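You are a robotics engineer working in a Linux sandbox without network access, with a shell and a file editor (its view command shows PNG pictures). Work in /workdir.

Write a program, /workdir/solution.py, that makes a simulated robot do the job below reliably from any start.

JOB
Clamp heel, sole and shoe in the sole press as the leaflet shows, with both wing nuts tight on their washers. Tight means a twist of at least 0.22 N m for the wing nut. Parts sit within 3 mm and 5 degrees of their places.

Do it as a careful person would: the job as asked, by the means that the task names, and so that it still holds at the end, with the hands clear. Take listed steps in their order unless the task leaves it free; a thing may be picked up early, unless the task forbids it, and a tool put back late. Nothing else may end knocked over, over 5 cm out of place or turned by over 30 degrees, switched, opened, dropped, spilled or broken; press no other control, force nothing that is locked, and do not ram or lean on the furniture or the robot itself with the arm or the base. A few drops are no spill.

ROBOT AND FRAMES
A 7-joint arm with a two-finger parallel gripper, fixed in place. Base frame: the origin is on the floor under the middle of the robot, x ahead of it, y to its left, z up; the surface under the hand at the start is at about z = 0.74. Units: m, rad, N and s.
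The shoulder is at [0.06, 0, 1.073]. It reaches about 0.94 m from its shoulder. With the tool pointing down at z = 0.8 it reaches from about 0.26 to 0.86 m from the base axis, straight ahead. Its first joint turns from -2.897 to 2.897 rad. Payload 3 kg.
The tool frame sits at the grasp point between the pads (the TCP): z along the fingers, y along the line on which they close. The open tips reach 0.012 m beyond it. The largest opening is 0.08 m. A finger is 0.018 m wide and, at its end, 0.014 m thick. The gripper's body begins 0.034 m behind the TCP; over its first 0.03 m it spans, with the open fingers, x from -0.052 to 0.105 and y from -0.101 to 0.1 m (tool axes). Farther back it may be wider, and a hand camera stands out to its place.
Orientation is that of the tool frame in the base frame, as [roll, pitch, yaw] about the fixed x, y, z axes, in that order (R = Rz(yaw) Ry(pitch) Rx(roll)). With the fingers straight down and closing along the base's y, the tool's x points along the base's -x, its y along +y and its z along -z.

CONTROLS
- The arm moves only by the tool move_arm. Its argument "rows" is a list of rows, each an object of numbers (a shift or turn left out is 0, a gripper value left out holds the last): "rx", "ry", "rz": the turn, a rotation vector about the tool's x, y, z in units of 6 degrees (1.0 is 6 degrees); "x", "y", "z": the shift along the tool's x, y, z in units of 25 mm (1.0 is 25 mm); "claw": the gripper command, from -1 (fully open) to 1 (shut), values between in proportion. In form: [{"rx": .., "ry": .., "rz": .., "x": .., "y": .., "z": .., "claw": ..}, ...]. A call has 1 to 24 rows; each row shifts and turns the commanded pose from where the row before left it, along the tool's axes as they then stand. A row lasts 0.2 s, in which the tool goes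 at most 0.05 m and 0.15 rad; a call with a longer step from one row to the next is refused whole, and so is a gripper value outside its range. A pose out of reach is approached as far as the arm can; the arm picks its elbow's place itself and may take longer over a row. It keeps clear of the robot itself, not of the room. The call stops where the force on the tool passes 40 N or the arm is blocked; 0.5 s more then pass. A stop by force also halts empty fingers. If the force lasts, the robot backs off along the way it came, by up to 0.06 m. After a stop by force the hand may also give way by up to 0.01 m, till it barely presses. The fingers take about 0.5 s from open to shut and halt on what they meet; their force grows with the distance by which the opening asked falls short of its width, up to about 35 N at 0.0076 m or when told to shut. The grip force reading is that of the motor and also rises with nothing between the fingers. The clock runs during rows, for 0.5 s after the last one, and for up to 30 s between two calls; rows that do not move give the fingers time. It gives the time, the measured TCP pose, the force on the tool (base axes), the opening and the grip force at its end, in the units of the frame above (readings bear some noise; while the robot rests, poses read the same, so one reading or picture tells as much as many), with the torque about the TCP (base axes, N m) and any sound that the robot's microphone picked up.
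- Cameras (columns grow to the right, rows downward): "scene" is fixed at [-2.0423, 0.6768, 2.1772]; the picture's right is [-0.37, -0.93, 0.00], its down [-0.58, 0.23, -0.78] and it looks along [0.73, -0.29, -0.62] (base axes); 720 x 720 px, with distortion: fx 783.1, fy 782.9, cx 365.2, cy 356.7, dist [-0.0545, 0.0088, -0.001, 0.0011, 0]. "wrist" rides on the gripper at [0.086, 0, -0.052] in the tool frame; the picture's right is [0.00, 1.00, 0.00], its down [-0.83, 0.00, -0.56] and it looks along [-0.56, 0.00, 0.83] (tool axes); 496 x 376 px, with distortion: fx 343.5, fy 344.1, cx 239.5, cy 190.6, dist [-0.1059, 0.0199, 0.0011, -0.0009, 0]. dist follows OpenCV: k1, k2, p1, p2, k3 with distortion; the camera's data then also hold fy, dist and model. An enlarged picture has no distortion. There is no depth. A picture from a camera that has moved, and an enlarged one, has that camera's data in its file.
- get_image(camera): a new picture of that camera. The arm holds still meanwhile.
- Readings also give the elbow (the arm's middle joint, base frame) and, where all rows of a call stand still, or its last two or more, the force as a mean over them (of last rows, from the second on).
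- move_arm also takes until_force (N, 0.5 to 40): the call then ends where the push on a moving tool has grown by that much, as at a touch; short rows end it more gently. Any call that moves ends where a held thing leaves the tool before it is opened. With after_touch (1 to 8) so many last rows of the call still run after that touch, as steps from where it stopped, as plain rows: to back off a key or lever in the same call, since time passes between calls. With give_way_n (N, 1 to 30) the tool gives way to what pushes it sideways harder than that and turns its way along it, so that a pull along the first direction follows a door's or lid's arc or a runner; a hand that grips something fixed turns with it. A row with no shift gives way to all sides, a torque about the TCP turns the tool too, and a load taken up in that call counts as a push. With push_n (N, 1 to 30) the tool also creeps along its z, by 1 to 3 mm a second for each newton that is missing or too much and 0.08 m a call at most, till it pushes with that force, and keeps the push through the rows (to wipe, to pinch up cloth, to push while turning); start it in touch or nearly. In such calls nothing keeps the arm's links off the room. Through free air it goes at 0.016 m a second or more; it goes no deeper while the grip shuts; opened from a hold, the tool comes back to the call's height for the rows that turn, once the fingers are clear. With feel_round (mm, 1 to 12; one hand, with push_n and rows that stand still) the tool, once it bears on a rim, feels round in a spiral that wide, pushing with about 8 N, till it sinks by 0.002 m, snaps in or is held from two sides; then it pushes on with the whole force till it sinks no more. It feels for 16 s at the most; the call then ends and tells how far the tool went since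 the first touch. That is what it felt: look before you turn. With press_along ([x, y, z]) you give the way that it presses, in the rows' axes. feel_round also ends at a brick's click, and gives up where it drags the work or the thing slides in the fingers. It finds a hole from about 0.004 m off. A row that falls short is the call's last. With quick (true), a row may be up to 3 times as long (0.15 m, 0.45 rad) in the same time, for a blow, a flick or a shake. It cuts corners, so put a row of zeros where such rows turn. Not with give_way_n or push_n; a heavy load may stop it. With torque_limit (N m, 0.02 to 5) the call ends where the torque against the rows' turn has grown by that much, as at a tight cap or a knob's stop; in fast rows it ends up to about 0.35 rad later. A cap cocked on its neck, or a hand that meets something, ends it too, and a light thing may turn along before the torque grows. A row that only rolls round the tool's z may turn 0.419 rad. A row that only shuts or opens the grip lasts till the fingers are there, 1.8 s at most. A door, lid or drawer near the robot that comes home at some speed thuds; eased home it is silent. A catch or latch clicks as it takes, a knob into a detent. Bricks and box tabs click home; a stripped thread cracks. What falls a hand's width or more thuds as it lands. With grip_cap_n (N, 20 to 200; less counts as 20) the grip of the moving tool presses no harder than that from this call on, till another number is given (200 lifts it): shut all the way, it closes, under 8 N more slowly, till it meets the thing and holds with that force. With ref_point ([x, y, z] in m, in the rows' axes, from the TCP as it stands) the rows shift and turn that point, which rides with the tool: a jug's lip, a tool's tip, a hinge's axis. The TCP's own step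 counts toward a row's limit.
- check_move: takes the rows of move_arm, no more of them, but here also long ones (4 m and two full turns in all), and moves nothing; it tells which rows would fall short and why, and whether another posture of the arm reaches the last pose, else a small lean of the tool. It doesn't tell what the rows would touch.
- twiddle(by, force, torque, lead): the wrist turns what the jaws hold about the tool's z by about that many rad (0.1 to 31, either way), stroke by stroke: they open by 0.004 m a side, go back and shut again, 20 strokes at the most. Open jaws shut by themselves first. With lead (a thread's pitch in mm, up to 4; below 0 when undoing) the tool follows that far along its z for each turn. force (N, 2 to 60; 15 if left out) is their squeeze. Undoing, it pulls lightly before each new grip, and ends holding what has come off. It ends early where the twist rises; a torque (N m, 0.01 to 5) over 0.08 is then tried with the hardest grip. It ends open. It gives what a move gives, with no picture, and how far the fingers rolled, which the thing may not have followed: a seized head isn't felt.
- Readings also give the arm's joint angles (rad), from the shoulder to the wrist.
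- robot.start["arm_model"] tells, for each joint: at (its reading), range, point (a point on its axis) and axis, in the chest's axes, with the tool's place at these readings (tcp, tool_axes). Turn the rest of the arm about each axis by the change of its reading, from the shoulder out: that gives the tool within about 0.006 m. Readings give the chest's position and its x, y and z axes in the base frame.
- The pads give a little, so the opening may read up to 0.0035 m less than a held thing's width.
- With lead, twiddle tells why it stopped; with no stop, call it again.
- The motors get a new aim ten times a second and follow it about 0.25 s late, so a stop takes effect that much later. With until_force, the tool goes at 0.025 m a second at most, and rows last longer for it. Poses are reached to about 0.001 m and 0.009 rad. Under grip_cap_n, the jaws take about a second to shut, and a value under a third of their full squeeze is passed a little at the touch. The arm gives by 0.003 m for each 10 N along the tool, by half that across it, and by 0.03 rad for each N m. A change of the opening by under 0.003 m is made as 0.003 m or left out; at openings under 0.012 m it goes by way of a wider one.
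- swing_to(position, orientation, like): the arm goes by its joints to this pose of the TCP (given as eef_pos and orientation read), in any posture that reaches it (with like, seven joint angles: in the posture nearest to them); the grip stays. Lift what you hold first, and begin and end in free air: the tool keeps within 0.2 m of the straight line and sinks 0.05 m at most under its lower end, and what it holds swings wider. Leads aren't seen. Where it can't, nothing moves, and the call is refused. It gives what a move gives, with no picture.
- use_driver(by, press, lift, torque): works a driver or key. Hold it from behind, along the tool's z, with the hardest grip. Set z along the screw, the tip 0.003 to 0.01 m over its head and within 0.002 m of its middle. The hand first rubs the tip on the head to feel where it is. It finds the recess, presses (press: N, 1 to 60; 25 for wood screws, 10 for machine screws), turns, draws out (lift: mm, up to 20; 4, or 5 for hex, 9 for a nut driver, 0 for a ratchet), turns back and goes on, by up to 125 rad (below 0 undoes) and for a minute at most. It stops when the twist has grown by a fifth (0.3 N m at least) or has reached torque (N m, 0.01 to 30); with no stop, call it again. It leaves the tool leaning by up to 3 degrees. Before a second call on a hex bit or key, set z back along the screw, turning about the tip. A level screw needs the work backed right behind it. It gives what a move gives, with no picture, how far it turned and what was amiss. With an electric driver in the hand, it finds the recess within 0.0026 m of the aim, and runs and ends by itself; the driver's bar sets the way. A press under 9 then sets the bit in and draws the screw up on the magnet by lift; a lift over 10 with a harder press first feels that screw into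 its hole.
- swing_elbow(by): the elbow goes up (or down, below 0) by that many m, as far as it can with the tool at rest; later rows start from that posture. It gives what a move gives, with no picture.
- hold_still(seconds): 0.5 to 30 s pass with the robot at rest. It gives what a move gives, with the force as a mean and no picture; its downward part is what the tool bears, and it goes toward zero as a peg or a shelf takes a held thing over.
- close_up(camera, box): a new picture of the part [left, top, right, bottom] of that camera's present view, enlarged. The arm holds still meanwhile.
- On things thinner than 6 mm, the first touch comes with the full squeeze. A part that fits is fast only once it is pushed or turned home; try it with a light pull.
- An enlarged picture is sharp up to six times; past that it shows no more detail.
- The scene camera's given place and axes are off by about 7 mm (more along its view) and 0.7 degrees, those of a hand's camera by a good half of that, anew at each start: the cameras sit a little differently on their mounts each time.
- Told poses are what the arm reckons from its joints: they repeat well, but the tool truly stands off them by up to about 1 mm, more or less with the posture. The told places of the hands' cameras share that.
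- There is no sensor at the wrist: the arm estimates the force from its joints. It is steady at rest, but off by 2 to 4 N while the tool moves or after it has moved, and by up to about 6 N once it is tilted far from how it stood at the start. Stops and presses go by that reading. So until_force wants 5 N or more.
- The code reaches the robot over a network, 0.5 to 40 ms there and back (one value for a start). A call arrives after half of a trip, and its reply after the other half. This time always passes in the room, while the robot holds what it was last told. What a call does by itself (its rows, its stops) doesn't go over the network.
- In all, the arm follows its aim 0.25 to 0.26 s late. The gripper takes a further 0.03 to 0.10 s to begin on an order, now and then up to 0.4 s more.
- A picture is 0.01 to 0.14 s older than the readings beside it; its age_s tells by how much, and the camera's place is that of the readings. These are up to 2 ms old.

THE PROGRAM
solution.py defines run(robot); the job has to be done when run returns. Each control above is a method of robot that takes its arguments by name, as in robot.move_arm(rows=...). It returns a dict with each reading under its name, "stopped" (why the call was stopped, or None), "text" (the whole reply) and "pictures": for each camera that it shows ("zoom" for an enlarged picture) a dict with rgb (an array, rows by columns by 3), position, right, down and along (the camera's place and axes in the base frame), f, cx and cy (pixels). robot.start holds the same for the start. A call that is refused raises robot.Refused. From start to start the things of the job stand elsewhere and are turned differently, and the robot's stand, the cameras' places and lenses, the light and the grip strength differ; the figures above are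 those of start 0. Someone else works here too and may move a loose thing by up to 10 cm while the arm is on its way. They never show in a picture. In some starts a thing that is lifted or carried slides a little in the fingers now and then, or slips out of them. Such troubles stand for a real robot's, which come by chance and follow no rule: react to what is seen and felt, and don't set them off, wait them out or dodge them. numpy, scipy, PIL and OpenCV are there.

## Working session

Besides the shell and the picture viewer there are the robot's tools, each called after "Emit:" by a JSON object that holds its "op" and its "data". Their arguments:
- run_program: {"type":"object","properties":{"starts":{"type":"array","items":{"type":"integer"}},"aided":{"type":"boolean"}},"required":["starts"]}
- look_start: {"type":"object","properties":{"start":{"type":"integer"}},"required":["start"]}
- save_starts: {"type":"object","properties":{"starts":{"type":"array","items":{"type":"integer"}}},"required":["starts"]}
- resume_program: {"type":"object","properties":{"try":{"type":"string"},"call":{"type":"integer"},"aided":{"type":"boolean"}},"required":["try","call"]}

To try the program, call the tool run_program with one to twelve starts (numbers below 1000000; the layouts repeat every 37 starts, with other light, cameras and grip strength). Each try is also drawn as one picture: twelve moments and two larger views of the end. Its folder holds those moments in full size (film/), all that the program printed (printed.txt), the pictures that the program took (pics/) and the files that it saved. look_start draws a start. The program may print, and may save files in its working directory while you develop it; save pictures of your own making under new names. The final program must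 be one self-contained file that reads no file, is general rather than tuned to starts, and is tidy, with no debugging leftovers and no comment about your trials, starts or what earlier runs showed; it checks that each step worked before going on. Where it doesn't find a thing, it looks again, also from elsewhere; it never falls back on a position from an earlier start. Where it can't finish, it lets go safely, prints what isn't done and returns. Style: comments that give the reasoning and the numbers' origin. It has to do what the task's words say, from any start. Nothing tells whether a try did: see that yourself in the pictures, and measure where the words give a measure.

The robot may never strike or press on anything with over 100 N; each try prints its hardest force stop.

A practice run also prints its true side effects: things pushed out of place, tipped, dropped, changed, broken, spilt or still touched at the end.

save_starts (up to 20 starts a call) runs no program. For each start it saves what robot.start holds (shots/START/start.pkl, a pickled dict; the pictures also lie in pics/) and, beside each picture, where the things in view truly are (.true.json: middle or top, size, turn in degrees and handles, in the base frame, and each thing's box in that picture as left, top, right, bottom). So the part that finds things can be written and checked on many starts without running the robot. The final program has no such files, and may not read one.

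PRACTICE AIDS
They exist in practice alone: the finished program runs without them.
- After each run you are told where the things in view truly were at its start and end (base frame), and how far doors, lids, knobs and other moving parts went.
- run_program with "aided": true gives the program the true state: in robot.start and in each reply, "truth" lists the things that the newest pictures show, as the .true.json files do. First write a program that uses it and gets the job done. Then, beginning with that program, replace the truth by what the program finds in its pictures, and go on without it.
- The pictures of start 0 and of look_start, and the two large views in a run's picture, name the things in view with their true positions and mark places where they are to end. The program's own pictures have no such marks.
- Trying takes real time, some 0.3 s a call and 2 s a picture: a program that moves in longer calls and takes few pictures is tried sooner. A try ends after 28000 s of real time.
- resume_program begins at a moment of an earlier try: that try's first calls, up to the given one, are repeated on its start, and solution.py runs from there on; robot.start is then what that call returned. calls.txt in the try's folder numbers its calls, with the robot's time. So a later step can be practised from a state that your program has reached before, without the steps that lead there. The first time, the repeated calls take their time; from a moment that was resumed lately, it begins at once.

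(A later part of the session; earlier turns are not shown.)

```bash
cd /workdir; cat > tab.py <<'E'
import json,pickle,numpy as np
for s in range(40):
    t=json.load(open(f'shots/{s}/pics/000_scene.true.json'))['things']
    t2=json.load(open(f'shots/{s}/pics/000_wrist.true.json'))['things']
    for x in t2:
        if not any(y['centre']==x['centre'] for y in t): t.append(x)
    d=pickle.load(open(f'shots/{s}/start.pkl','rb'))
    b=[x for x in t if x['name']=='press board']
    if not b: print(s,'no board',t);continue
    b=b[0]
    a=np.radians(b['yaw']);R=np.array([[np.cos(a),np.sin(a)],[-np.sin(a),np.cos(a)]])
    sc=d['pictures']['scene']
    print(s,'board',b['centre'],b['yaw'],b['size'],'eef',d['eef_pos'],'robot',(R@-np.array(b['centre'][:2])).round(3),'cam',(R@(sc['position'][:2]-np.array(b['centre'][:2]))).round(2), sc['position'][2],sc['f'])
    for x in t:
        if x is b: continue
        print('   ',s,x['name'].ljust(18),(R@(np.array(x['centre'][:2])-b['centre'][:2])).round(3),x['centre'][2],(x['yaw']-b['yaw']+180)%360-180,x['tilt'],x['size'],x['foot_top_z'],[k for k in x if k not in('name','centre','size','yaw','tilt','foot_top_z','box')] or '')
E
python3 tab.py > tab.txt; grep board tab.txt; for k in heel leather shoe bar; do grep "$k" tab.txt | cut -c1-85; done
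```

```text
0 board [0.348, 0.334, 0.772] -45.0 [0.84, 0.32, 0.065] eef [0.4358, 0.1002, 0.9955] robot [-0.01  -0.482] cam [-1.93 -1.45] 2.1772 783.1
1 board [0.482, -0.01, 0.772] -90.0 [0.84, 0.32, 0.065] eef [0.4868, 0.2501, 1.0328] robot [-0.01  -0.482] cam [-1.63 -1.3 ] 1.9848 635.8
2 board [0.419, 0.334, 0.772] -45.0 [0.84, 0.32, 0.065] eef [0.3673, 0.1284, 1.0799] robot [-0.06  -0.532] cam [-1.35 -0.85] 1.9244 431.7
3 board [0.383, 0.581, 0.772] -45.0 [0.84, 0.32, 0.065] eef [0.0507, 0.4666, 1.0201] robot [ 0.14  -0.682] cam [ 0.73 -0.46] 2.1322 479.2
4 no board [{'name': 'heel block', 'centre': [0.722, 0.206, 0.761], 'size': [0.064, 0.058, 0.016], 'yaw': -58.0, 'tilt': 8, 'foot_top_z': [0.748, 0.773], 'box': [157, 306, 173, 317]}, {'name': 'leather sole', 'centre': [0.195, 0.557, 0.76], 'size': [0.238, 0.081, 0.006], 'yaw': 45.0, 'tilt': 0, 'foot_top_z': [0.757, 0.763], 'box': [112, 393, 180, 410]}, {'name': 'small patent shoe', 'centre': [0.277, 0.476, 0.784], 'size': [0.228, 0.072, 0.07], 'yaw': 45.0, 'tilt': 0, 'foot_top_z': [0.749, 0.819], 'box': [126, 368, 187, 390]}, {'name': 'press bar', 'centre': [0.376, 0.19, 0.765], 'size': [0.336, 0.032, 0.067], 'yaw': 10.0, 'tilt': 90, 'foot_top_z': [0.749, 0.781], 'box': [183, 321, 242, 353]}, {'name': 'press washer', 'centre': [0.747, 0.104, 0.758], 'size': [0.026, 0.026, 0.002], 'yaw': -45.0, 'tilt': 0, 'foot_top_z': [0.757, 0.759]}, {'name': 'press washer', 'centre': [0.705, 0.062, 0.758], 'size': [0.026, 0.026, 0.002], 'yaw': -45.0, 'tilt': 0, 'foot_top_z': [0.757, 0.759]}, {'name': 'wing nut', 'centre': [0.802, 0.036, 0.753], 'size': [0.042, 0.017, 0.023], 'yaw': 84.0, 'tilt': 9, 'foot_top_z': [0.738, 0.767], 'box': [184, 292, 192, 296]}, {'name': 'wing nut', 'centre': [0.586, -0.043, 0.76], 'size': [0.042, 0.017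, 0.023], 'yaw': 59.0, 'tilt': 0, 'foot_top_z': [0.749, 0.772], 'box': [222, 300, 231, 305]}]
5 board [0.454, 0.44, 0.772] -45.0 [0.84, 0.32, 0.065] eef [0.379, 0.331, 1.1001] robot [-0.01  -0.632] cam [-1.47 -0.98] 1.7308 428.7
6 board [0.419, 0.404, 0.772] -45.0 [0.84, 0.32, 0.065] eef [0.1456, 0.53, 1.0543] robot [-0.011 -0.582] cam [-1.22 -1.47] 1.7337 516.9
7 board [0.489, 0.475, 0.772] -45.0 [0.84, 0.32, 0.065] eef [0.3663, 0.2376, 1.0971] robot [-0.01  -0.682] cam [-1.06 -0.97] 2.1297 523.8
8 board [0.419, 0.404, 0.772] -45.0 [0.84, 0.32, 0.065] eef [0.4143, 0.1309, 1.0638] robot [-0.011 -0.582] cam [ 0.8  -0.34] 2.0323 523.8
9 no board [{'name': 'heel block', 'centre': [0.73, 0.23, 0.757], 'size': [0.064, 0.058, 0.016], 'yaw': 173.0, 'tilt': 0, 'foot_top_z': [0.749, 0.765], 'box': [168, 287, 184, 301]}, {'name': 'leather sole', 'centre': [0.196, 0.557, 0.76], 'size': [0.238, 0.081, 0.006], 'yaw': 45.0, 'tilt': 0, 'foot_top_z': [0.757, 0.763], 'box': [150, 392, 215, 411]}, {'name': 'small patent shoe', 'centre': [0.277, 0.475, 0.784], 'size': [0.228, 0.072, 0.07], 'yaw': 45.0, 'tilt': 0, 'foot_top_z': [0.749, 0.819], 'box': [158, 365, 218, 386]}, {'name': 'press bar', 'centre': [0.376, 0.221, 0.789], 'size': [0.336, 0.032, 0.067], 'yaw': -45.0, 'tilt': 0, 'foot_top_z': [0.756, 0.823], 'box': [211, 291, 231, 352]}, {'name': 'press washer', 'centre': [0.747, 0.104, 0.758], 'size': [0.026, 0.026, 0.002], 'yaw': -45.0, 'tilt': 0, 'foot_top_z': [0.757, 0.759]}, {'name': 'press washer', 'centre': [0.705, 0.062, 0.758], 'size': [0.026, 0.026, 0.002], 'yaw': -45.0, 'tilt': 0, 'foot_top_z': [0.757, 0.759]}, {'name': 'wing nut', 'centre': [0.538, -0.03, 0.754], 'size': [0.042, 0.017, 0.023], 'yaw': 35.0, 'tilt': 38, 'foot_top_z': [0.731, 0.777], 'box': [243, 279, 252, 286]},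 {'name': 'wing nut', 'centre': [0.611, -0.035, 0.76], 'size': [0.042, 0.017, 0.023], 'yaw': 153.0, 'tilt': 0, 'foot_top_z': [0.749, 0.772]}]
10 no board [{'name': 'heel block', 'centre': [0.673, -0.237, 0.763], 'size': [0.064, 0.058, 0.016], 'yaw': -94.0, 'tilt': 11, 'foot_top_z': [0.749, 0.777], 'box': [578, 383, 601, 399]}, {'name': 'leather sole', 'centre': [0.582, 0.355, 0.76], 'size': [0.238, 0.081, 0.006], 'yaw': 0.0, 'tilt': 0, 'foot_top_z': [0.757, 0.763], 'box': [452, 286, 500, 310]}, {'name': 'small patent shoe', 'centre': [0.582, 0.24, 0.784], 'size': [0.228, 0.072, 0.07], 'yaw': 0.0, 'tilt': 0, 'foot_top_z': [0.749, 0.819], 'box': [468, 303, 515, 329]}, {'name': 'press bar', 'centre': [0.463, 0.016, 0.765], 'size': [0.336, 0.032, 0.067], 'yaw': 62.0, 'tilt': 90, 'foot_top_z': [0.749, 0.781], 'box': [490, 327, 519, 401]}, {'name': 'press washer', 'centre': [0.652, -0.355, 0.758], 'size': [0.026, 0.026, 0.002], 'yaw': -90.0, 'tilt': 0, 'foot_top_z': [0.757, 0.759], 'box': [603, 414, 610, 421]}, {'name': 'press washer', 'centre': [0.592, -0.355, 0.758], 'size': [0.026, 0.026, 0.002], 'yaw': -90.0, 'tilt': 0, 'foot_top_z': [0.757, 0.759], 'box': [590, 421, 598, 428]}, {'name': 'wing nut', 'centre': [0.409, -0.237, 0.753], 'size': [0.042, 0.017, 0.023], 'yaw': -37.0, 'tilt': 11, 'foot_top_z': [0.737, 0.768], 'box': [526, 418, 539, 424]}, {'name': 'wing nut', 'centre': [0.551, -0.422, 0.76], 'size': [0.042, 0.017, 0.023], 'yaw': 120.0, 'tilt': 0, 'foot_top_z': [0.749, 0.772], 'box': [594, 440, 607, 447]}]
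11 board [0.313, 0.369, 0.772] -45.0 [0.84, 0.32, 0.065] eef [0.367, 0.2222, 1.0828] robot [ 0.04  -0.482] cam [-1.19 -0.75] 2.0895 433.9
12 board [0.383, 0.369, 0.772] -45.0 [0.84, 0.32, 0.065] eef [0.2377, 0.4671, 1.0089] robot [-0.01  -0.532] cam [ 0.76 -0.51] 2.0363 466.5
13 board [0.418, 0.475, 0.772] -45.0 [0.84, 0.32, 0.065] eef [0.2115, 0.4371, 1.0493] robot [ 0.04  -0.631] cam [-1.25 -1.46] 1.6872 533.4
14 board [0.56, 0.334, 0.772] -45.0 [0.84, 0.32, 0.065] eef [0.3906, 0.2885, 1.0274] robot [-0.16  -0.632] cam [-1.9  -1.57] 2.1425 875.1
15 board [0.418, 0.405, 0.772] -45.0 [0.84, 0.32, 0.065] eef [0.23, 0.3279, 1.0581] robot [-0.009 -0.582] cam [-1.97 -1.38] 2.1735 791.0
16 board [0.632, 0.04, 0.772] -90.0 [0.84, 0.32, 0.065] eef [0.466, -0.0645, 1.0032] robot [ 0.04  -0.632] cam [-1.97 -1.28] 2.2298 772.2
17 no board [{'name': 'heel block', 'centre': [0.679, 0.268, 0.764], 'size': [0.064, 0.058, 0.016], 'yaw': 103.0, 'tilt': 10, 'foot_top_z': [0.749, 0.779], 'box': [574, 378, 594, 396]}, {'name': 'leather sole', 'centre': [0.196, 0.628, 0.76], 'size': [0.238, 0.081, 0.006], 'yaw': 45.0, 'tilt': 0, 'foot_top_z': [0.757, 0.763], 'box': [456, 273, 508, 294]}, {'name': 'small patent shoe', 'centre': [0.248, 0.489, 0.784], 'size': [0.228, 0.072, 0.07], 'yaw': -131.0, 'tilt': 0, 'foot_top_z': [0.749, 0.819], 'box': [459, 291, 511, 322]}, {'name': 'press bar', 'centre': [0.376, 0.291, 0.789], 'size': [0.336, 0.032, 0.067], 'yaw': -45.0, 'tilt': 0, 'foot_top_z': [0.756, 0.823], 'box': [481, 312, 537, 385]}, {'name': 'press washer', 'centre': [0.747, 0.175, 0.758], 'size': [0.026, 0.026, 0.002], 'yaw': -45.0, 'tilt': 0, 'foot_top_z': [0.757, 0.759], 'box': [595, 413, 603, 420]}, {'name': 'press washer', 'centre': [0.705, 0.132, 0.758], 'size': [0.026, 0.026, 0.002], 'yaw':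 -45.0, 'tilt': 0, 'foot_top_z': [0.757, 0.759], 'box': [581, 418, 589, 425]}, {'name': 'wing nut', 'centre': [0.598, 0.184, 0.76], 'size': [0.042, 0.017, 0.023], 'yaw': -133.0, 'tilt': 0, 'foot_top_z': [0.749, 0.772], 'box': [553, 395, 563, 402]}, {'name': 'wing nut', 'centre': [0.65, -0.018, 0.76], 'size': [0.042, 0.017, 0.023], 'yaw': -85.0, 'tilt': 0, 'foot_top_z': [0.749, 0.772], 'box': [557, 445, 564, 457]}]
18 board [0.525, 0.299, 0.772] -45.0 [0.84, 0.32, 0.065] eef [0.2904, 0.4518, 1.0643] robot [-0.16  -0.583] cam [ 0.69 -0.89] 2.1541 446.2
19 no board [{'name': 'heel block', 'centre': [0.639, -0.343, 0.762], 'size': [0.064, 0.058, 0.016], 'yaw': 13.0, 'tilt': 10, 'foot_top_z': [0.749, 0.776], 'box': [168, 265, 184, 279]}, {'name': 'leather sole', 'centre': [0.532, 0.255, 0.76], 'size': [0.238, 0.081, 0.006], 'yaw': 0.0, 'tilt': 0, 'foot_top_z': [0.757, 0.763], 'box': [120, 367, 186, 386]}, {'name': 'small patent shoe', 'centre': [0.532, 0.14, 0.784], 'size': [0.228, 0.072, 0.07], 'yaw': 0.0, 'tilt': 0, 'foot_top_z': [0.749, 0.819], 'box': [134, 343, 195, 363]}, {'name': 'press bar', 'centre': [0.422, -0.11, 0.789], 'size': [0.336, 0.032, 0.067], 'yaw': -90.0, 'tilt': 0, 'foot_top_z': [0.756, 0.823], 'box': [191, 272, 223, 332]}, {'name': 'press washer', 'centre': [0.602, -0.455, 0.758], 'size': [0.026, 0.026, 0.002], 'yaw': -90.0, 'tilt': 0, 'foot_top_z': [0.757, 0.759]}, {'name': 'press washer', 'centre': [0.542, -0.455, 0.758], 'size': [0.026, 0.026, 0.002], 'yaw': -90.0, 'tilt': 0, 'foot_top_z': [0.757, 0.759]}, {'name': 'wing nut', 'centre': [0.532, -0.345, 0.76], 'size': [0.042, 0.017, 0.023], 'yaw': -154.0, 'tilt': 0, 'foot_top_z': [0.749, 0.772], 'box': [196, 269, 205, 276]}, {'name': 'wing nut', 'centre': [0.432, -0.395, 0.76], 'size': [0.042, 0.017, 0.023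], 'yaw': 91.0, 'tilt': 0, 'foot_top_z': [0.749, 0.772]}]
20 no board [{'name': 'heel block', 'centre': [0.785, 0.199, 0.762], 'size': [0.064, 0.058, 0.016], 'yaw': 11.0, 'tilt': 7, 'foot_top_z': [0.749, 0.776], 'box': [144, 309, 161, 319]}, {'name': 'leather sole', 'centre': [0.266, 0.557, 0.76], 'size': [0.238, 0.081, 0.006], 'yaw': 45.0, 'tilt': 0, 'foot_top_z': [0.757, 0.763], 'box': [102, 399, 172, 418]}, {'name': 'small patent shoe', 'centre': [0.348, 0.475, 0.784], 'size': [0.228, 0.072, 0.07], 'yaw': 45.0, 'tilt': 0, 'foot_top_z': [0.749, 0.819], 'box': [116, 371, 178, 396]}, {'name': 'press bar', 'centre': [0.456, 0.217, 0.765], 'size': [0.336, 0.032, 0.067], 'yaw': -10.0, 'tilt': 90, 'foot_top_z': [0.749, 0.781], 'box': [174, 320, 215, 362]}, {'name': 'press washer', 'centre': [0.776, 0.062, 0.758], 'size': [0.026, 0.026, 0.002], 'yaw': -45.0, 'tilt': 0, 'foot_top_z': [0.757, 0.759]}, {'name': 'wing nut', 'centre': [0.826, -0.01, 0.753], 'size': [0.042, 0.017, 0.023], 'yaw': -82.0, 'tilt': 17, 'foot_top_z': [0.736, 0.771]}]
21 board [0.454, 0.298, 0.772] -45.0 [0.84, 0.32, 0.065] eef [0.388, 0.4038, 1.0692] robot [-0.11  -0.532] cam [ 0.85 -1.68] 2.0274 508.3
22 no board [{'name': 'heel block', 'centre': [0.733, 0.3, 0.757], 'size': [0.064, 0.058, 0.016], 'yaw': 130.0, 'tilt': 0, 'foot_top_z': [0.749, 0.765], 'box': [218, 181, 240, 195]}, {'name': 'leather sole', 'centre': [0.195, 0.628, 0.76], 'size': [0.238, 0.081, 0.006], 'yaw': 45.0, 'tilt': 0, 'foot_top_z': [0.757, 0.763], 'box': [104, 266, 171, 297]}, {'name': 'small patent shoe', 'centre': [0.277, 0.546, 0.784], 'size': [0.228, 0.072, 0.07], 'yaw': 45.0, 'tilt': 0, 'foot_top_z': [0.749, 0.819], 'box': [133, 248, 196, 280]}, {'name': 'press bar', 'centre': [0.426, 0.298, 0.77], 'size': [0.336, 0.032, 0.067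], 'yaw': -50.0, 'tilt': 12, 'foot_top_z': [0.701, 0.839], 'box': [199, 187, 278, 256]}, {'name': 'press washer', 'centre': [0.747, 0.175, 0.758], 'size': [0.026, 0.026, 0.002], 'yaw': -45.0, 'tilt': 0, 'foot_top_z': [0.757, 0.759], 'box': [263, 179, 271, 183]}, {'name': 'press washer', 'centre': [0.705, 0.133, 0.758], 'size': [0.026, 0.026, 0.002], 'yaw': -45.0, 'tilt': 0, 'foot_top_z': [0.757, 0.759], 'box': [278, 183, 285, 187]}, {'name': 'wing nut', 'centre': [0.782, 0.084, 0.751], 'size': [0.042, 0.017, 0.023], 'yaw': 26.0, 'tilt': 0, 'foot_top_z': [0.74, 0.763], 'box': [288, 171, 296, 180]}, {'name': 'wing nut', 'centre': [0.627, 0.151, 0.76], 'size': [0.042, 0.017, 0.023], 'yaw': -169.0, 'tilt': 0, 'foot_top_z': [0.749, 0.772], 'box': [277, 190, 282, 200]}]
23 no board [{'name': 'heel block', 'centre': [0.76, 0.325, 0.757], 'size': [0.064, 0.058, 0.016], 'yaw': 99.0, 'tilt': 0, 'foot_top_z': [0.749, 0.765], 'box': [137, 315, 154, 328]}, {'name': 'leather sole', 'centre': [0.231, 0.663, 0.76], 'size': [0.238, 0.081, 0.006], 'yaw': 45.0, 'tilt': 0, 'foot_top_z': [0.757, 0.763], 'box': [112, 411, 183, 433]}, {'name': 'small patent shoe', 'centre': [0.358, 0.609, 0.784], 'size': [0.228, 0.072, 0.07], 'yaw': 45.0, 'tilt': 0, 'foot_top_z': [0.749, 0.819], 'box': [110, 381, 173, 407]}, {'name': 'press bar', 'centre': [0.412, 0.327, 0.789], 'size': [0.336, 0.032, 0.067], 'yaw': -45.0, 'tilt': 0, 'foot_top_z': [0.756, 0.823], 'box': [179, 314, 200, 371]}, {'name': 'press washer', 'centre': [0.783, 0.21, 0.758], 'size': [0.026, 0.026, 0.002], 'yaw': -45.0, 'tilt': 0, 'foot_top_z': [0.757, 0.759]}, {'name': 'press washer', 'centre': [0.74, 0.168, 0.758], 'size': [0.026, 0.026, 0.002], 'yaw': -45.0, 'tilt': 0, 'foot_top_z': [0.757, 0.759]}, {'name': 'wing nut', 'centre': [0.554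, 0.125, 0.76], 'size': [0.042, 0.017, 0.023], 'yaw': 62.0, 'tilt': 0, 'foot_top_z': [0.749, 0.772], 'box': [205, 312, 215, 318]}, {'name': 'wing nut', 'centre': [0.742, 0.1, 0.76], 'size': [0.042, 0.017, 0.023], 'yaw': 78.0, 'tilt': 0, 'foot_top_z': [0.749, 0.772], 'box': [185, 295, 194, 302]}]
24 board [0.489, 0.405, 0.772] -45.0 [0.84, 0.32, 0.065] eef [0.2118, 0.3961, 1.0476] robot [-0.059 -0.632] cam [ 0.69 -1.27] 1.9786 424.5
25 board [0.383, 0.44, 0.772] -45.0 [0.84, 0.32, 0.065] eef [0.4397, 0.2432, 1.0744] robot [ 0.04  -0.582] cam [-0.97 -1.13] 2.1638 476.4
26 board [0.348, 0.334, 0.772] -45.0 [0.84, 0.32, 0.065] eef [0.2244, 0.4406, 1.0619] robot [-0.01  -0.482] cam [-1.36 -0.94] 1.8882 456.3
27 board [0.348, 0.334, 0.772] -45.0 [0.84, 0.32, 0.065] eef [0.3011, 0.4676, 1.0029] robot [-0.01  -0.482] cam [ 0.8  -0.89] 1.9979 432.0
28 board [0.525, 0.369, 0.772] -45.0 [0.84, 0.32, 0.065] eef [0.3499, 0.4372, 1.0718] robot [-0.11  -0.632] cam [-1.93 -1.61] 2.0764 848.7
29 no board [{'name': 'heel block', 'centre': [0.722, 0.271, 0.765], 'size': [0.064, 0.058, 0.016], 'yaw': 45.0, 'tilt': 0, 'foot_top_z': [0.757, 0.773], 'box': [549, 456, 575, 477]}, {'name': 'leather sole', 'centre': [0.231, 0.663, 0.76], 'size': [0.238, 0.081, 0.006], 'yaw': 45.0, 'tilt': 0, 'foot_top_z': [0.757, 0.763], 'box': [463, 292, 529, 311]}, {'name': 'small patent shoe', 'centre': [0.305, 0.597, 0.784], 'size': [0.228, 0.072, 0.07], 'yaw': -131.0, 'tilt': 0, 'foot_top_z': [0.749, 0.819], 'box': [470, 310, 538, 335]}, {'name': 'press bar', 'centre': [0.397, 0.336, 0.765], 'size': [0.336, 0.032, 0.067], 'yaw': -19.0, 'tilt': 90, 'foot_top_z': [0.749, 0.781], 'box': [443, 349, 513, 436]}, {'name': 'press washer', 'centre': [0.783, 0.21, 0.758], 'size': [0.026, 0.026, 0.002], 'yaw': -45.0, 'tilt':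 0, 'foot_top_z': [0.757, 0.759], 'box': [563, 491, 573, 501]}, {'name': 'press washer', 'centre': [0.74, 0.168, 0.758], 'size': [0.026, 0.026, 0.002], 'yaw': -45.0, 'tilt': 0, 'foot_top_z': [0.757, 0.759], 'box': [543, 493, 552, 502]}, {'name': 'wing nut', 'centre': [0.645, 0.186, 0.76], 'size': [0.042, 0.017, 0.023], 'yaw': -15.0, 'tilt': 0, 'foot_top_z': [0.749, 0.772], 'box': [517, 465, 529, 477]}, {'name': 'wing nut', 'centre': [0.851, 0.261, 0.76], 'size': [0.042, 0.017, 0.023], 'yaw': 27.0, 'tilt': 0, 'foot_top_z': [0.749, 0.772], 'box': [592, 494, 607, 502]}]
30 no board [{'name': 'heel block', 'centre': [0.632, 0.265, 0.763], 'size': [0.064, 0.058, 0.016], 'yaw': -70.0, 'tilt': 12, 'foot_top_z': [0.747, 0.779], 'box': [182, 238, 198, 249]}, {'name': 'leather sole', 'centre': [0.125, 0.628, 0.76], 'size': [0.238, 0.081, 0.006], 'yaw': 45.0, 'tilt': 0, 'foot_top_z': [0.757, 0.763], 'box': [98, 313, 159, 332]}, {'name': 'small patent shoe', 'centre': [0.206, 0.546, 0.784], 'size': [0.228, 0.072, 0.07], 'yaw': 45.0, 'tilt': 0, 'foot_top_z': [0.749, 0.819], 'box': [120, 292, 176, 315]}, {'name': 'press bar', 'centre': [0.402, 0.227, 0.765], 'size': [0.336, 0.032, 0.067], 'yaw': 124.0, 'tilt': 90, 'foot_top_z': [0.749, 0.781], 'box': [179, 241, 233, 281]}, {'name': 'press washer', 'centre': [0.677, 0.175, 0.758], 'size': [0.026, 0.026, 0.002], 'yaw': -45.0, 'tilt': 0, 'foot_top_z': [0.757, 0.759]}, {'name': 'press washer', 'centre': [0.634, 0.132, 0.758], 'size': [0.026, 0.026, 0.002], 'yaw': -45.0, 'tilt': 0, 'foot_top_z': [0.757, 0.759]}, {'name': 'wing nut', 'centre': [0.625, -0.028, 0.747], 'size': [0.042, 0.017, 0.023], 'yaw': 41.0, 'tilt': 118, 'foot_top_z': [0.734, 0.76]}, {'name': 'wing nut', 'centre': [0.712, 0.198, 0.76], 'size': [0.042, 0.017, 0.023], 'yaw':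 151.0, 'tilt': 0, 'foot_top_z': [0.749, 0.772]}]
< truncated lines 32-40 >
...32, 0.76], 'size': [0.042, 0.017, 0.023], 'yaw': 138.0, 'tilt': 0, 'foot_top_z': [0.749, 0.772]}, {'name': 'wing nut', 'centre': [0.721, 0.233, 0.76], 'size': [0.042, 0.017, 0.023], 'yaw': 1.0, 'tilt': 0, 'foot_top_z': [0.749, 0.772]}]
    0 heel block         [0.25  0.121] 0.761 -93.0 8 [0.064, 0.058, 0.016] [0.749, 0.
    1 heel block         [0.259 0.07 ] 0.765 90.0 0 [0.064, 0.058, 0.016] [0.757, 0.7
    2 heel block         [0.259 0.069] 0.765 90.0 0 [0.064, 0.058, 0.016] [0.757, 0.7
    3 heel block         [0.259 0.071] 0.765 90.0 0 [0.064, 0.058, 0.016] [0.757, 0.7
4 no board [{'name': 'heel block', 'centre': [0.722, 0.206, 0.761], 'size': [0.064, 0
    5 heel block         [0.251 0.142] 0.757 38.0 0 [0.064, 0.058, 0.016] [0.749, 0.7
    6 heel block         [0.223 0.127] 0.761 -109.0 7 [0.064, 0.058, 0.016] [0.748, 0
    7 heel block         [0.247 0.073] 0.765 157.0 0 [0.064, 0.058, 0.016] [0.757, 0.
    8 heel block         [0.262 0.133] 0.757 125.0 0 [0.064, 0.058, 0.016] [0.749, 0.
9 no board [{'name': 'heel block', 'centre': [0.73, 0.23, 0.757], 'size': [0.064, 0.0
10 no board [{'name': 'heel block', 'centre': [0.673, -0.237, 0.763], 'size': [0.064,
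    11 heel block         [0.26  0.106] 0.763 -63.0 10 [0.064, 0.058, 0.016] [0.747, 
    12 heel block         [0.26 0.07] 0.765 90.0 0 [0.064, 0.058, 0.016] [0.757, 0.77
    13 heel block         [0.248 0.136] 0.757 -114.0 0 [0.064, 0.058, 0.016] [0.749, 
    14 heel block         [0.26 0.07] 0.765 90.0 0 [0.064, 0.058, 0.016] [0.757, 0.77
    15 heel block         [0.257 0.139] 0.757 91.0 0 [0.064, 0.058, 0.016] [0.749, 0.
    16 heel block         [0.245 0.068] 0.765 -9.0 0 [0.064, 0.058, 0.016] [0.757, 0.
17 no board [{'name': 'heel block', 'centre': [0.679, 0.268, 0.764], 'size': [0.064, 
    18 heel block         [0.257 0.119] 0.761 92.0 8 [0.064, 0.058, 0.016] [0.749, 0.
19 no board [{'name': 'heel block', 'centre': [0.639, -0.343, 0.762], 'size': [0.064,
20 no board [{'name': 'heel block', 'centre': [0.785, 0.199, 0.762], 'size': [0.064, 
    21 heel block         [0.259 0.11 ] 0.762 -162.0 10 [0.064, 0.058, 0.016] [0.748,
22 no board [{'name': 'heel block', 'centre': [0.733, 0.3, 0.757], 'size': [0.064, 0.
23 no board [{'name': 'heel block', 'centre': [0.76, 0.325, 0.757], 'size': [0.064, 0
    24 heel block         [0.229 0.081] 0.764 -151.0 10 [0.064, 0.058, 0.016] [0.749,
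    25 heel block         [0.252 0.1  ] 0.764 30.0 10 [0.064, 0.058, 0.016] [0.749, 0
    26 heel block         [0.244 0.129] 0.757 86.0 0 [0.064, 0.058, 0.016] [0.749, 0.
    27 heel block         [0.26 0.07] 0.765 90.0 0 [0.064, 0.058, 0.016] [0.757, 0.77
    28 heel block         [0.259 0.069] 0.765 90.0 0 [0.064, 0.058, 0.016] [0.757, 0.
29 no board [{'name': 'heel block', 'centre': [0.722, 0.271, 0.765], 'size': [0.064, 
30 no board [{'name': 'heel block', 'centre': [0.632, 0.265, 0.763], 'size': [0.064, 
    31 heel block         [0.26 0.07] 0.765 90.0 0 [0.064, 0.058, 0.016] [0.757, 0.77
    32 heel block         [0.259 0.069] 0.765 90.0 0 [0.064, 0.058, 0.016] [0.757, 0.
    33 heel block         [0.267 0.146] 0.757 163.0 0 [0.064, 0.058, 0.016] [0.749, 0
    34 heel block         [0.232 0.14 ] 0.757 -136.0 0 [0.064, 0.058, 0.016] [0.749, 
    35 heel block         [0.228 0.077] 0.763 -53.0 12 [0.064, 0.058, 0.016] [0.747, 
    36 heel block         [0.245 0.148] 0.757 -74.0 0 [0.064, 0.058, 0.016] [0.749, 0
    37 heel block         [0.25  0.121] 0.761 -93.0 8 [0.064, 0.058, 0.016] [0.749, 0
    38 heel block         [0.259 0.07 ] 0.765 90.0 0 [0.064, 0.058, 0.016] [0.757, 0.
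39 no board [{'name': 'heel block', 'centre': [0.651, 0.2, 0.765], 'size': [0.064, 0.
    0 leather sole       [-0.366 -0.001] 0.76 90.0 0 [0.238, 0.081, 0.006] [0.757, 0.
    1 leather sole       [-0.365  0.   ] 0.76 90.0 0 [0.238, 0.081, 0.006] [0.757, 0.
    2 leather sole       [-0.366 -0.001] 0.76 90.0 0 [0.238, 0.081, 0.006] [0.757, 0.
    3 leather sole       [-0.366  0.   ] 0.76 90.0 0 [0.238, 0.081, 0.006] [0.757, 0.
4 no board [{'name': 'heel block', 'centre': [0.722, 0.206, 0.761], 'size': [0.064, 0
    5 leather sole       [-0.366 -0.001] 0.76 90.0 0 [0.238, 0.081, 0.006] [0.757, 0.
    6 leather sole       [-0.366  0.   ] 0.76 90.0 0 [0.238, 0.081, 0.006] [0.757, 0.
    7 leather sole       [-0.366  0.001] 0.76 90.0 0 [0.238, 0.081, 0.006] [0.757, 0.
    8 leather sole       [-0.366  0.   ] 0.76 90.0 0 [0.238, 0.081, 0.006] [0.757, 0.
9 no board [{'name': 'heel block', 'centre': [0.73, 0.23, 0.757], 'size': [0.064, 0.0
10 no board [{'name': 'heel block', 'centre': [0.673, -0.237, 0.763], 'size': [0.064,
    11 leather sole       [-0.366  0.   ] 0.76 90.0 0 [0.238, 0.081, 0.006] [0.757, 0
    12 leather sole       [-0.366  0.001] 0.76 90.0 0 [0.238, 0.081, 0.006] [0.757, 0
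    13 leather sole       [-0.366  0.001] 0.76 90.0 0 [0.238, 0.081, 0.006] [0.757, 0
    14 leather sole       [-0.365 -0.   ] 0.76 90.0 0 [0.238, 0.081, 0.006] [0.757, 0
    15 leather sole       [-0.365  0.   ] 0.76 90.0 0 [0.238, 0.081, 0.006] [0.757, 0
    16 leather sole       [-0.365  0.   ] 0.76 90.0 0 [0.238, 0.081, 0.006] [0.757, 0
17 no board [{'name': 'heel block', 'centre': [0.679, 0.268, 0.764], 'size': [0.064, 
    18 leather sole       [-0.366 -0.001] 0.76 90.0 0 [0.238, 0.081, 0.006] [0.757, 0
19 no board [{'name': 'heel block', 'centre': [0.639, -0.343, 0.762], 'size': [0.064,
20 no board [{'name': 'heel block', 'centre': [0.785, 0.199, 0.762], 'size': [0.064, 
    21 leather sole       [-0.366  0.001] 0.76 90.0 0 [0.238, 0.081, 0.006] [0.757, 0
22 no board [{'name': 'heel block', 'centre': [0.733, 0.3, 0.757], 'size': [0.064, 0.
23 no board [{'name': 'heel block', 'centre': [0.76, 0.325, 0.757], 'size': [0.064, 0
    24 leather sole       [-0.365  0.   ] 0.76 90.0 0 [0.238, 0.081, 0.006] [0.757, 0
    25 leather sole       [-0.365  0.   ] 0.76 90.0 0 [0.238, 0.081, 0.006] [0.757, 0
    26 leather sole       [-0.366 -0.001] 0.76 90.0 0 [0.238, 0.081, 0.006] [0.757, 0
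    27 leather sole       [-0.366 -0.001] 0.76 90.0 0 [0.238, 0.081, 0.006] [0.757, 0
    28 leather sole       [-0.366  0.   ] 0.76 90.0 0 [0.238, 0.081, 0.006] [0.757, 0
29 no board [{'name': 'heel block', 'centre': [0.722, 0.271, 0.765], 'size': [0.064, 
30 no board [{'name': 'heel block', 'centre': [0.632, 0.265, 0.763], 'size': [0.064, 
    31 leather sole       [-0.365  0.   ] 0.76 90.0 0 [0.238, 0.081, 0.006] [0.757, 0
    32 leather sole       [-0.366 -0.001] 0.76 90.0 0 [0.238, 0.081, 0.006] [0.757, 0
    33 leather sole       [-0.365  0.   ] 0.76 90.0 0 [0.238, 0.081, 0.006] [0.757, 0
    34 leather sole       [-0.366  0.001] 0.76 90.0 0 [0.238, 0.081, 0.006] [0.757, 0
    35 leather sole       [-0.366  0.001] 0.76 90.0 0 [0.238, 0.081, 0.006] [0.757, 0
    36 leather sole       [-0.366  0.001] 0.76 90.0 0 [0.238, 0.081, 0.006] [0.757, 0
    37 leather sole       [-0.366 -0.001] 0.76 90.0 0 [0.238, 0.081, 0.006] [0.757, 0
    38 leather sole       [-0.365  0.   ] 0.76 90.0 0 [0.238, 0.081, 0.006] [0.757, 0
39 no board [{'name': 'heel block', 'centre': [0.651, 0.2, 0.765], 'size': [0.064, 0.
    0 small patent shoe  [-0.25  0.  ] 0.784 90.0 0 [0.228, 0.072, 0.07] [0.749, 0.81
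    1 small patent shoe  [-0.25  0.  ] 0.784 90.0 0 [0.228, 0.072, 0.07] [0.749, 0.81
    2 small patent shoe  [-0.25  0.  ] 0.784 90.0 0 [0.228, 0.072, 0.07] [0.749, 0.81
    3 small patent shoe  [-0.25  0.  ] 0.784 90.0 0 [0.228, 0.072, 0.07] [0.749, 0.81
4 no board [{'name': 'heel block', 'centre': [0.722, 0.206, 0.761], 'size': [0.064, 0
    5 small patent shoe  [-0.25  0.  ] 0.784 90.0 0 [0.228, 0.072, 0.07] [0.749, 0.81
    6 small patent shoe  [-0.25 -0.  ] 0.784 90.0 0 [0.228, 0.072, 0.07] [0.749, 0.81
    7 small patent shoe  [-0.25  0.  ] 0.784 90.0 0 [0.228, 0.072, 0.07] [0.749, 0.81
    8 small patent shoe  [-0.25 -0.  ] 0.784 90.0 0 [0.228, 0.072, 0.07] [0.749, 0.81
9 no board [{'name': 'heel block', 'centre': [0.73, 0.23, 0.757], 'size': [0.064, 0.0
10 no board [{'name': 'heel block', 'centre': [0.673, -0.237, 0.763], 'size': [0.064,
    11 small patent shoe  [-0.25  0.  ] 0.784 90.0 0 [0.228, 0.072, 0.07] [0.749, 0.8
    12 small patent shoe  [-0.25  0.  ] 0.784 90.0 0 [0.228, 0.072, 0.07] [0.749, 0.8
    13 small patent shoe  [-0.25  0.  ] 0.784 90.0 0 [0.228, 0.072, 0.07] [0.749, 0.8
    14 small patent shoe  [-0.25 -0.  ] 0.784 90.0 0 [0.228, 0.072, 0.07] [0.749, 0.8
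    15 small patent shoe  [-0.25 -0.  ] 0.784 90.0 0 [0.228, 0.072, 0.07] [0.749, 0.8
    16 small patent shoe  [-0.25  0.  ] 0.784 90.0 0 [0.228, 0.072, 0.07] [0.749, 0.8
17 no board [{'name': 'heel block', 'centre': [0.679, 0.268, 0.764], 'size': [0.064, 
    18 small patent shoe  [-0.264  0.023] 0.784 92.0 0 [0.228, 0.072, 0.07] [0.749, 0
19 no board [{'name': 'heel block', 'centre': [0.639, -0.343, 0.762], 'size': [0.064,
20 no board [{'name': 'heel block', 'centre': [0.785, 0.199, 0.762], 'size': [0.064, 
    21 small patent shoe  [-0.25  0.  ] 0.784 90.0 0 [0.228, 0.072, 0.07] [0.749, 0.8
22 no board [{'name': 'heel block', 'centre': [0.733, 0.3, 0.757], 'size': [0.064, 0.
23 no board [{'name': 'heel block', 'centre': [0.76, 0.325, 0.757], 'size': [0.064, 0
    24 small patent shoe  [-0.25 -0.  ] 0.784 90.0 0 [0.228, 0.072, 0.07] [0.749, 0.8
    25 small patent shoe  [-0.237  0.001] 0.784 -85.0 0 [0.228, 0.072, 0.07] [0.749, 
    26 small patent shoe  [-0.25  0.  ] 0.784 90.0 0 [0.228, 0.072, 0.07] [0.749, 0.8
    27 small patent shoe  [-0.25  0.  ] 0.784 90.0 0 [0.228, 0.072, 0.07] [0.749, 0.8
    28 small patent shoe  [-0.25  0.  ] 0.784 90.0 0 [0.228, 0.072, 0.07] [0.749, 0.8
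29 no board [{'name': 'heel block', 'centre': [0.722, 0.271, 0.765], 'size': [0.064, 
30 no board [{'name': 'heel block', 'centre': [0.632, 0.265, 0.763], 'size': [0.064, 
    31 small patent shoe  [-0.25 -0.  ] 0.784 90.0 0 [0.228, 0.072, 0.07] [0.749, 0.8
    32 small patent shoe  [-0.25 -0.  ] 0.784 90.0 0 [0.228, 0.072, 0.07] [0.749, 0.8
    33 small patent shoe  [-0.25  0.  ] 0.784 90.0 0 [0.228, 0.072, 0.07] [0.749, 0.8
    34 small patent shoe  [-0.25 -0.  ] 0.784 90.0 0 [0.228, 0.072, 0.07] [0.749, 0.8
    35 small patent shoe  [-0.241 -0.066] 0.784 -84.0 0 [0.228, 0.072, 0.07] [0.749, 
    36 small patent shoe  [-0.25  0.  ] 0.784 90.0 0 [0.228, 0.072, 0.07] [0.749, 0.8
    37 small patent shoe  [-0.25  0.  ] 0.784 90.0 0 [0.228, 0.072, 0.07] [0.749, 0.8
    38 small patent shoe  [-0.25  0.  ] 0.784 90.0 0 [0.228, 0.072, 0.07] [0.749, 0.8
39 no board [{'name': 'heel block', 'centre': [0.651, 0.2, 0.765], 'size': [0.064, 0.
    0 press bar          [ 0.013 -0.101] 0.765 0.0 90 [0.336, 0.032, 0.067] [0.749, 0
    1 press bar          [-0.024 -0.14 ] 0.785 -170.0 2 [0.336, 0.032, 0.067] [0.746,
    2 press bar          [ 0.   -0.11] 0.789 0.0 0 [0.336, 0.032, 0.067] [0.756, 0.82
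    3 press bar          [-0.001 -0.11 ] 0.789 0.0 0 [0.336, 0.032, 0.067] [0.756, 0.
4 no board [{'name': 'heel block', 'centre': [0.722, 0.206, 0.761], 'size': [0.064, 0
    5 press bar          [-0.019 -0.131] 0.765 -5.0 90 [0.336, 0.032, 0.067] [0.749, 
    6 press bar          [-0.001 -0.11 ] 0.789 0.0 0 [0.336, 0.032, 0.067] [0.756, 0.
    7 press bar          [ 0.148 -0.092] 0.788 2.0 4 [0.336, 0.032, 0.067] [0.743, 0.
    8 press bar          [ 0.027 -0.093] 0.769 -159.0 12 [0.336, 0.032, 0.067] [0.701
9 no board [{'name': 'heel block', 'centre': [0.73, 0.23, 0.757], 'size': [0.064, 0.0
10 no board [{'name': 'heel block', 'centre': [0.673, -0.237, 0.763], 'size': [0.064,
    11 press bar          [ 0.014 -0.088] 0.765 -176.0 90 [0.336, 0.032, 0.067] [0.74
    12 press bar          [ 0.006 -0.069] 0.769 0.0 12 [0.336, 0.032, 0.067] [0.701, 
    13 press bar          [-0.031 -0.075] 0.765 -17.0 90 [0.336, 0.032, 0.067] [0.749
    14 press bar          [-0.022 -0.098] 0.765 -38.0 90 [0.336, 0.032, 0.067] [0.749
    15 press bar          [ 0.001 -0.11 ] 0.789 0.0 0 [0.336, 0.032, 0.067] [0.756, 0
    16 press bar          [-0.   -0.11] 0.789 0.0 0 [0.336, 0.032, 0.067] [0.756, 0.8
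17 no board [{'name': 'heel block', 'centre': [0.679, 0.268, 0.764], 'size': [0.064, 
    18 press bar          [-0.   -0.11] 0.789 0.0 0 [0.336, 0.032, 0.067] [0.756, 0.8
19 no board [{'name': 'heel block', 'centre': [0.639, -0.343, 0.762], 'size': [0.064,
20 no board [{'name': 'heel block', 'centre': [0.785, 0.199, 0.762], 'size': [0.064, 
    21 press bar          [-0.001 -0.11 ] 0.789 0.0 0 [0.336, 0.032, 0.067] [0.756, 0
22 no board [{'name': 'heel block', 'centre': [0.733, 0.3, 0.757], 'size': [0.064, 0.
23 no board [{'name': 'heel block', 'centre': [0.76, 0.325, 0.757], 'size': [0.064, 0
    24 press bar          [ 0.008 -0.064] 0.765 -173.0 90 [0.336, 0.032, 0.067] [0.74
    25 press bar          [-0.   -0.11] 0.789 0.0 0 [0.336, 0.032, 0.067] [0.756, 0.8
    26 press bar          [ 0.135 -0.122] 0.765 -179.0 90 [0.336, 0.032, 0.067] [0.74
    27 press bar          [ 0.018 -0.084] 0.765 174.0 90 [0.336, 0.032, 0.067] [0.749
    28 press bar          [-0.   -0.11] 0.789 0.0 0 [0.336, 0.032, 0.067] [0.756, 0.8
29 no board [{'name': 'heel block', 'centre': [0.722, 0.271, 0.765], 'size': [0.064, 
30 no board [{'name': 'heel block', 'centre': [0.632, 0.265, 0.763], 'size': [0.064, 
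    31 press bar          [-0.   -0.11] 0.789 0.0 0 [0.336, 0.032, 0.067] [0.756, 0.8
    32 press bar          [-0.033 -0.057] 0.769 0.0 12 [0.336, 0.032, 0.067] [0.701, 
    33 press bar          [-0.003 -0.099] 0.765 0.0 90 [0.336, 0.032, 0.067] [0.749, 
    34 press bar          [-0.    -0.109] 0.789 0.0 0 [0.336, 0.032, 0.067] [0.756, 0
    35 press bar          [-0.    -0.109] 0.789 0.0 0 [0.336, 0.032, 0.067] [0.756, 0
    36 press bar          [-0.   -0.11] 0.789 0.0 0 [0.336, 0.032, 0.067] [0.756, 0.8
    37 press bar          [ 0.013 -0.101] 0.765 0.0 90 [0.336, 0.032, 0.067] [0.749, 
    38 press bar          [-0.024 -0.14 ] 0.785 -170.0 2 [0.336, 0.032, 0.067] [0.746
39 no board [{'name': 'heel block', 'centre': [0.651, 0.2, 0.765], 'size': [0.064, 0.
```

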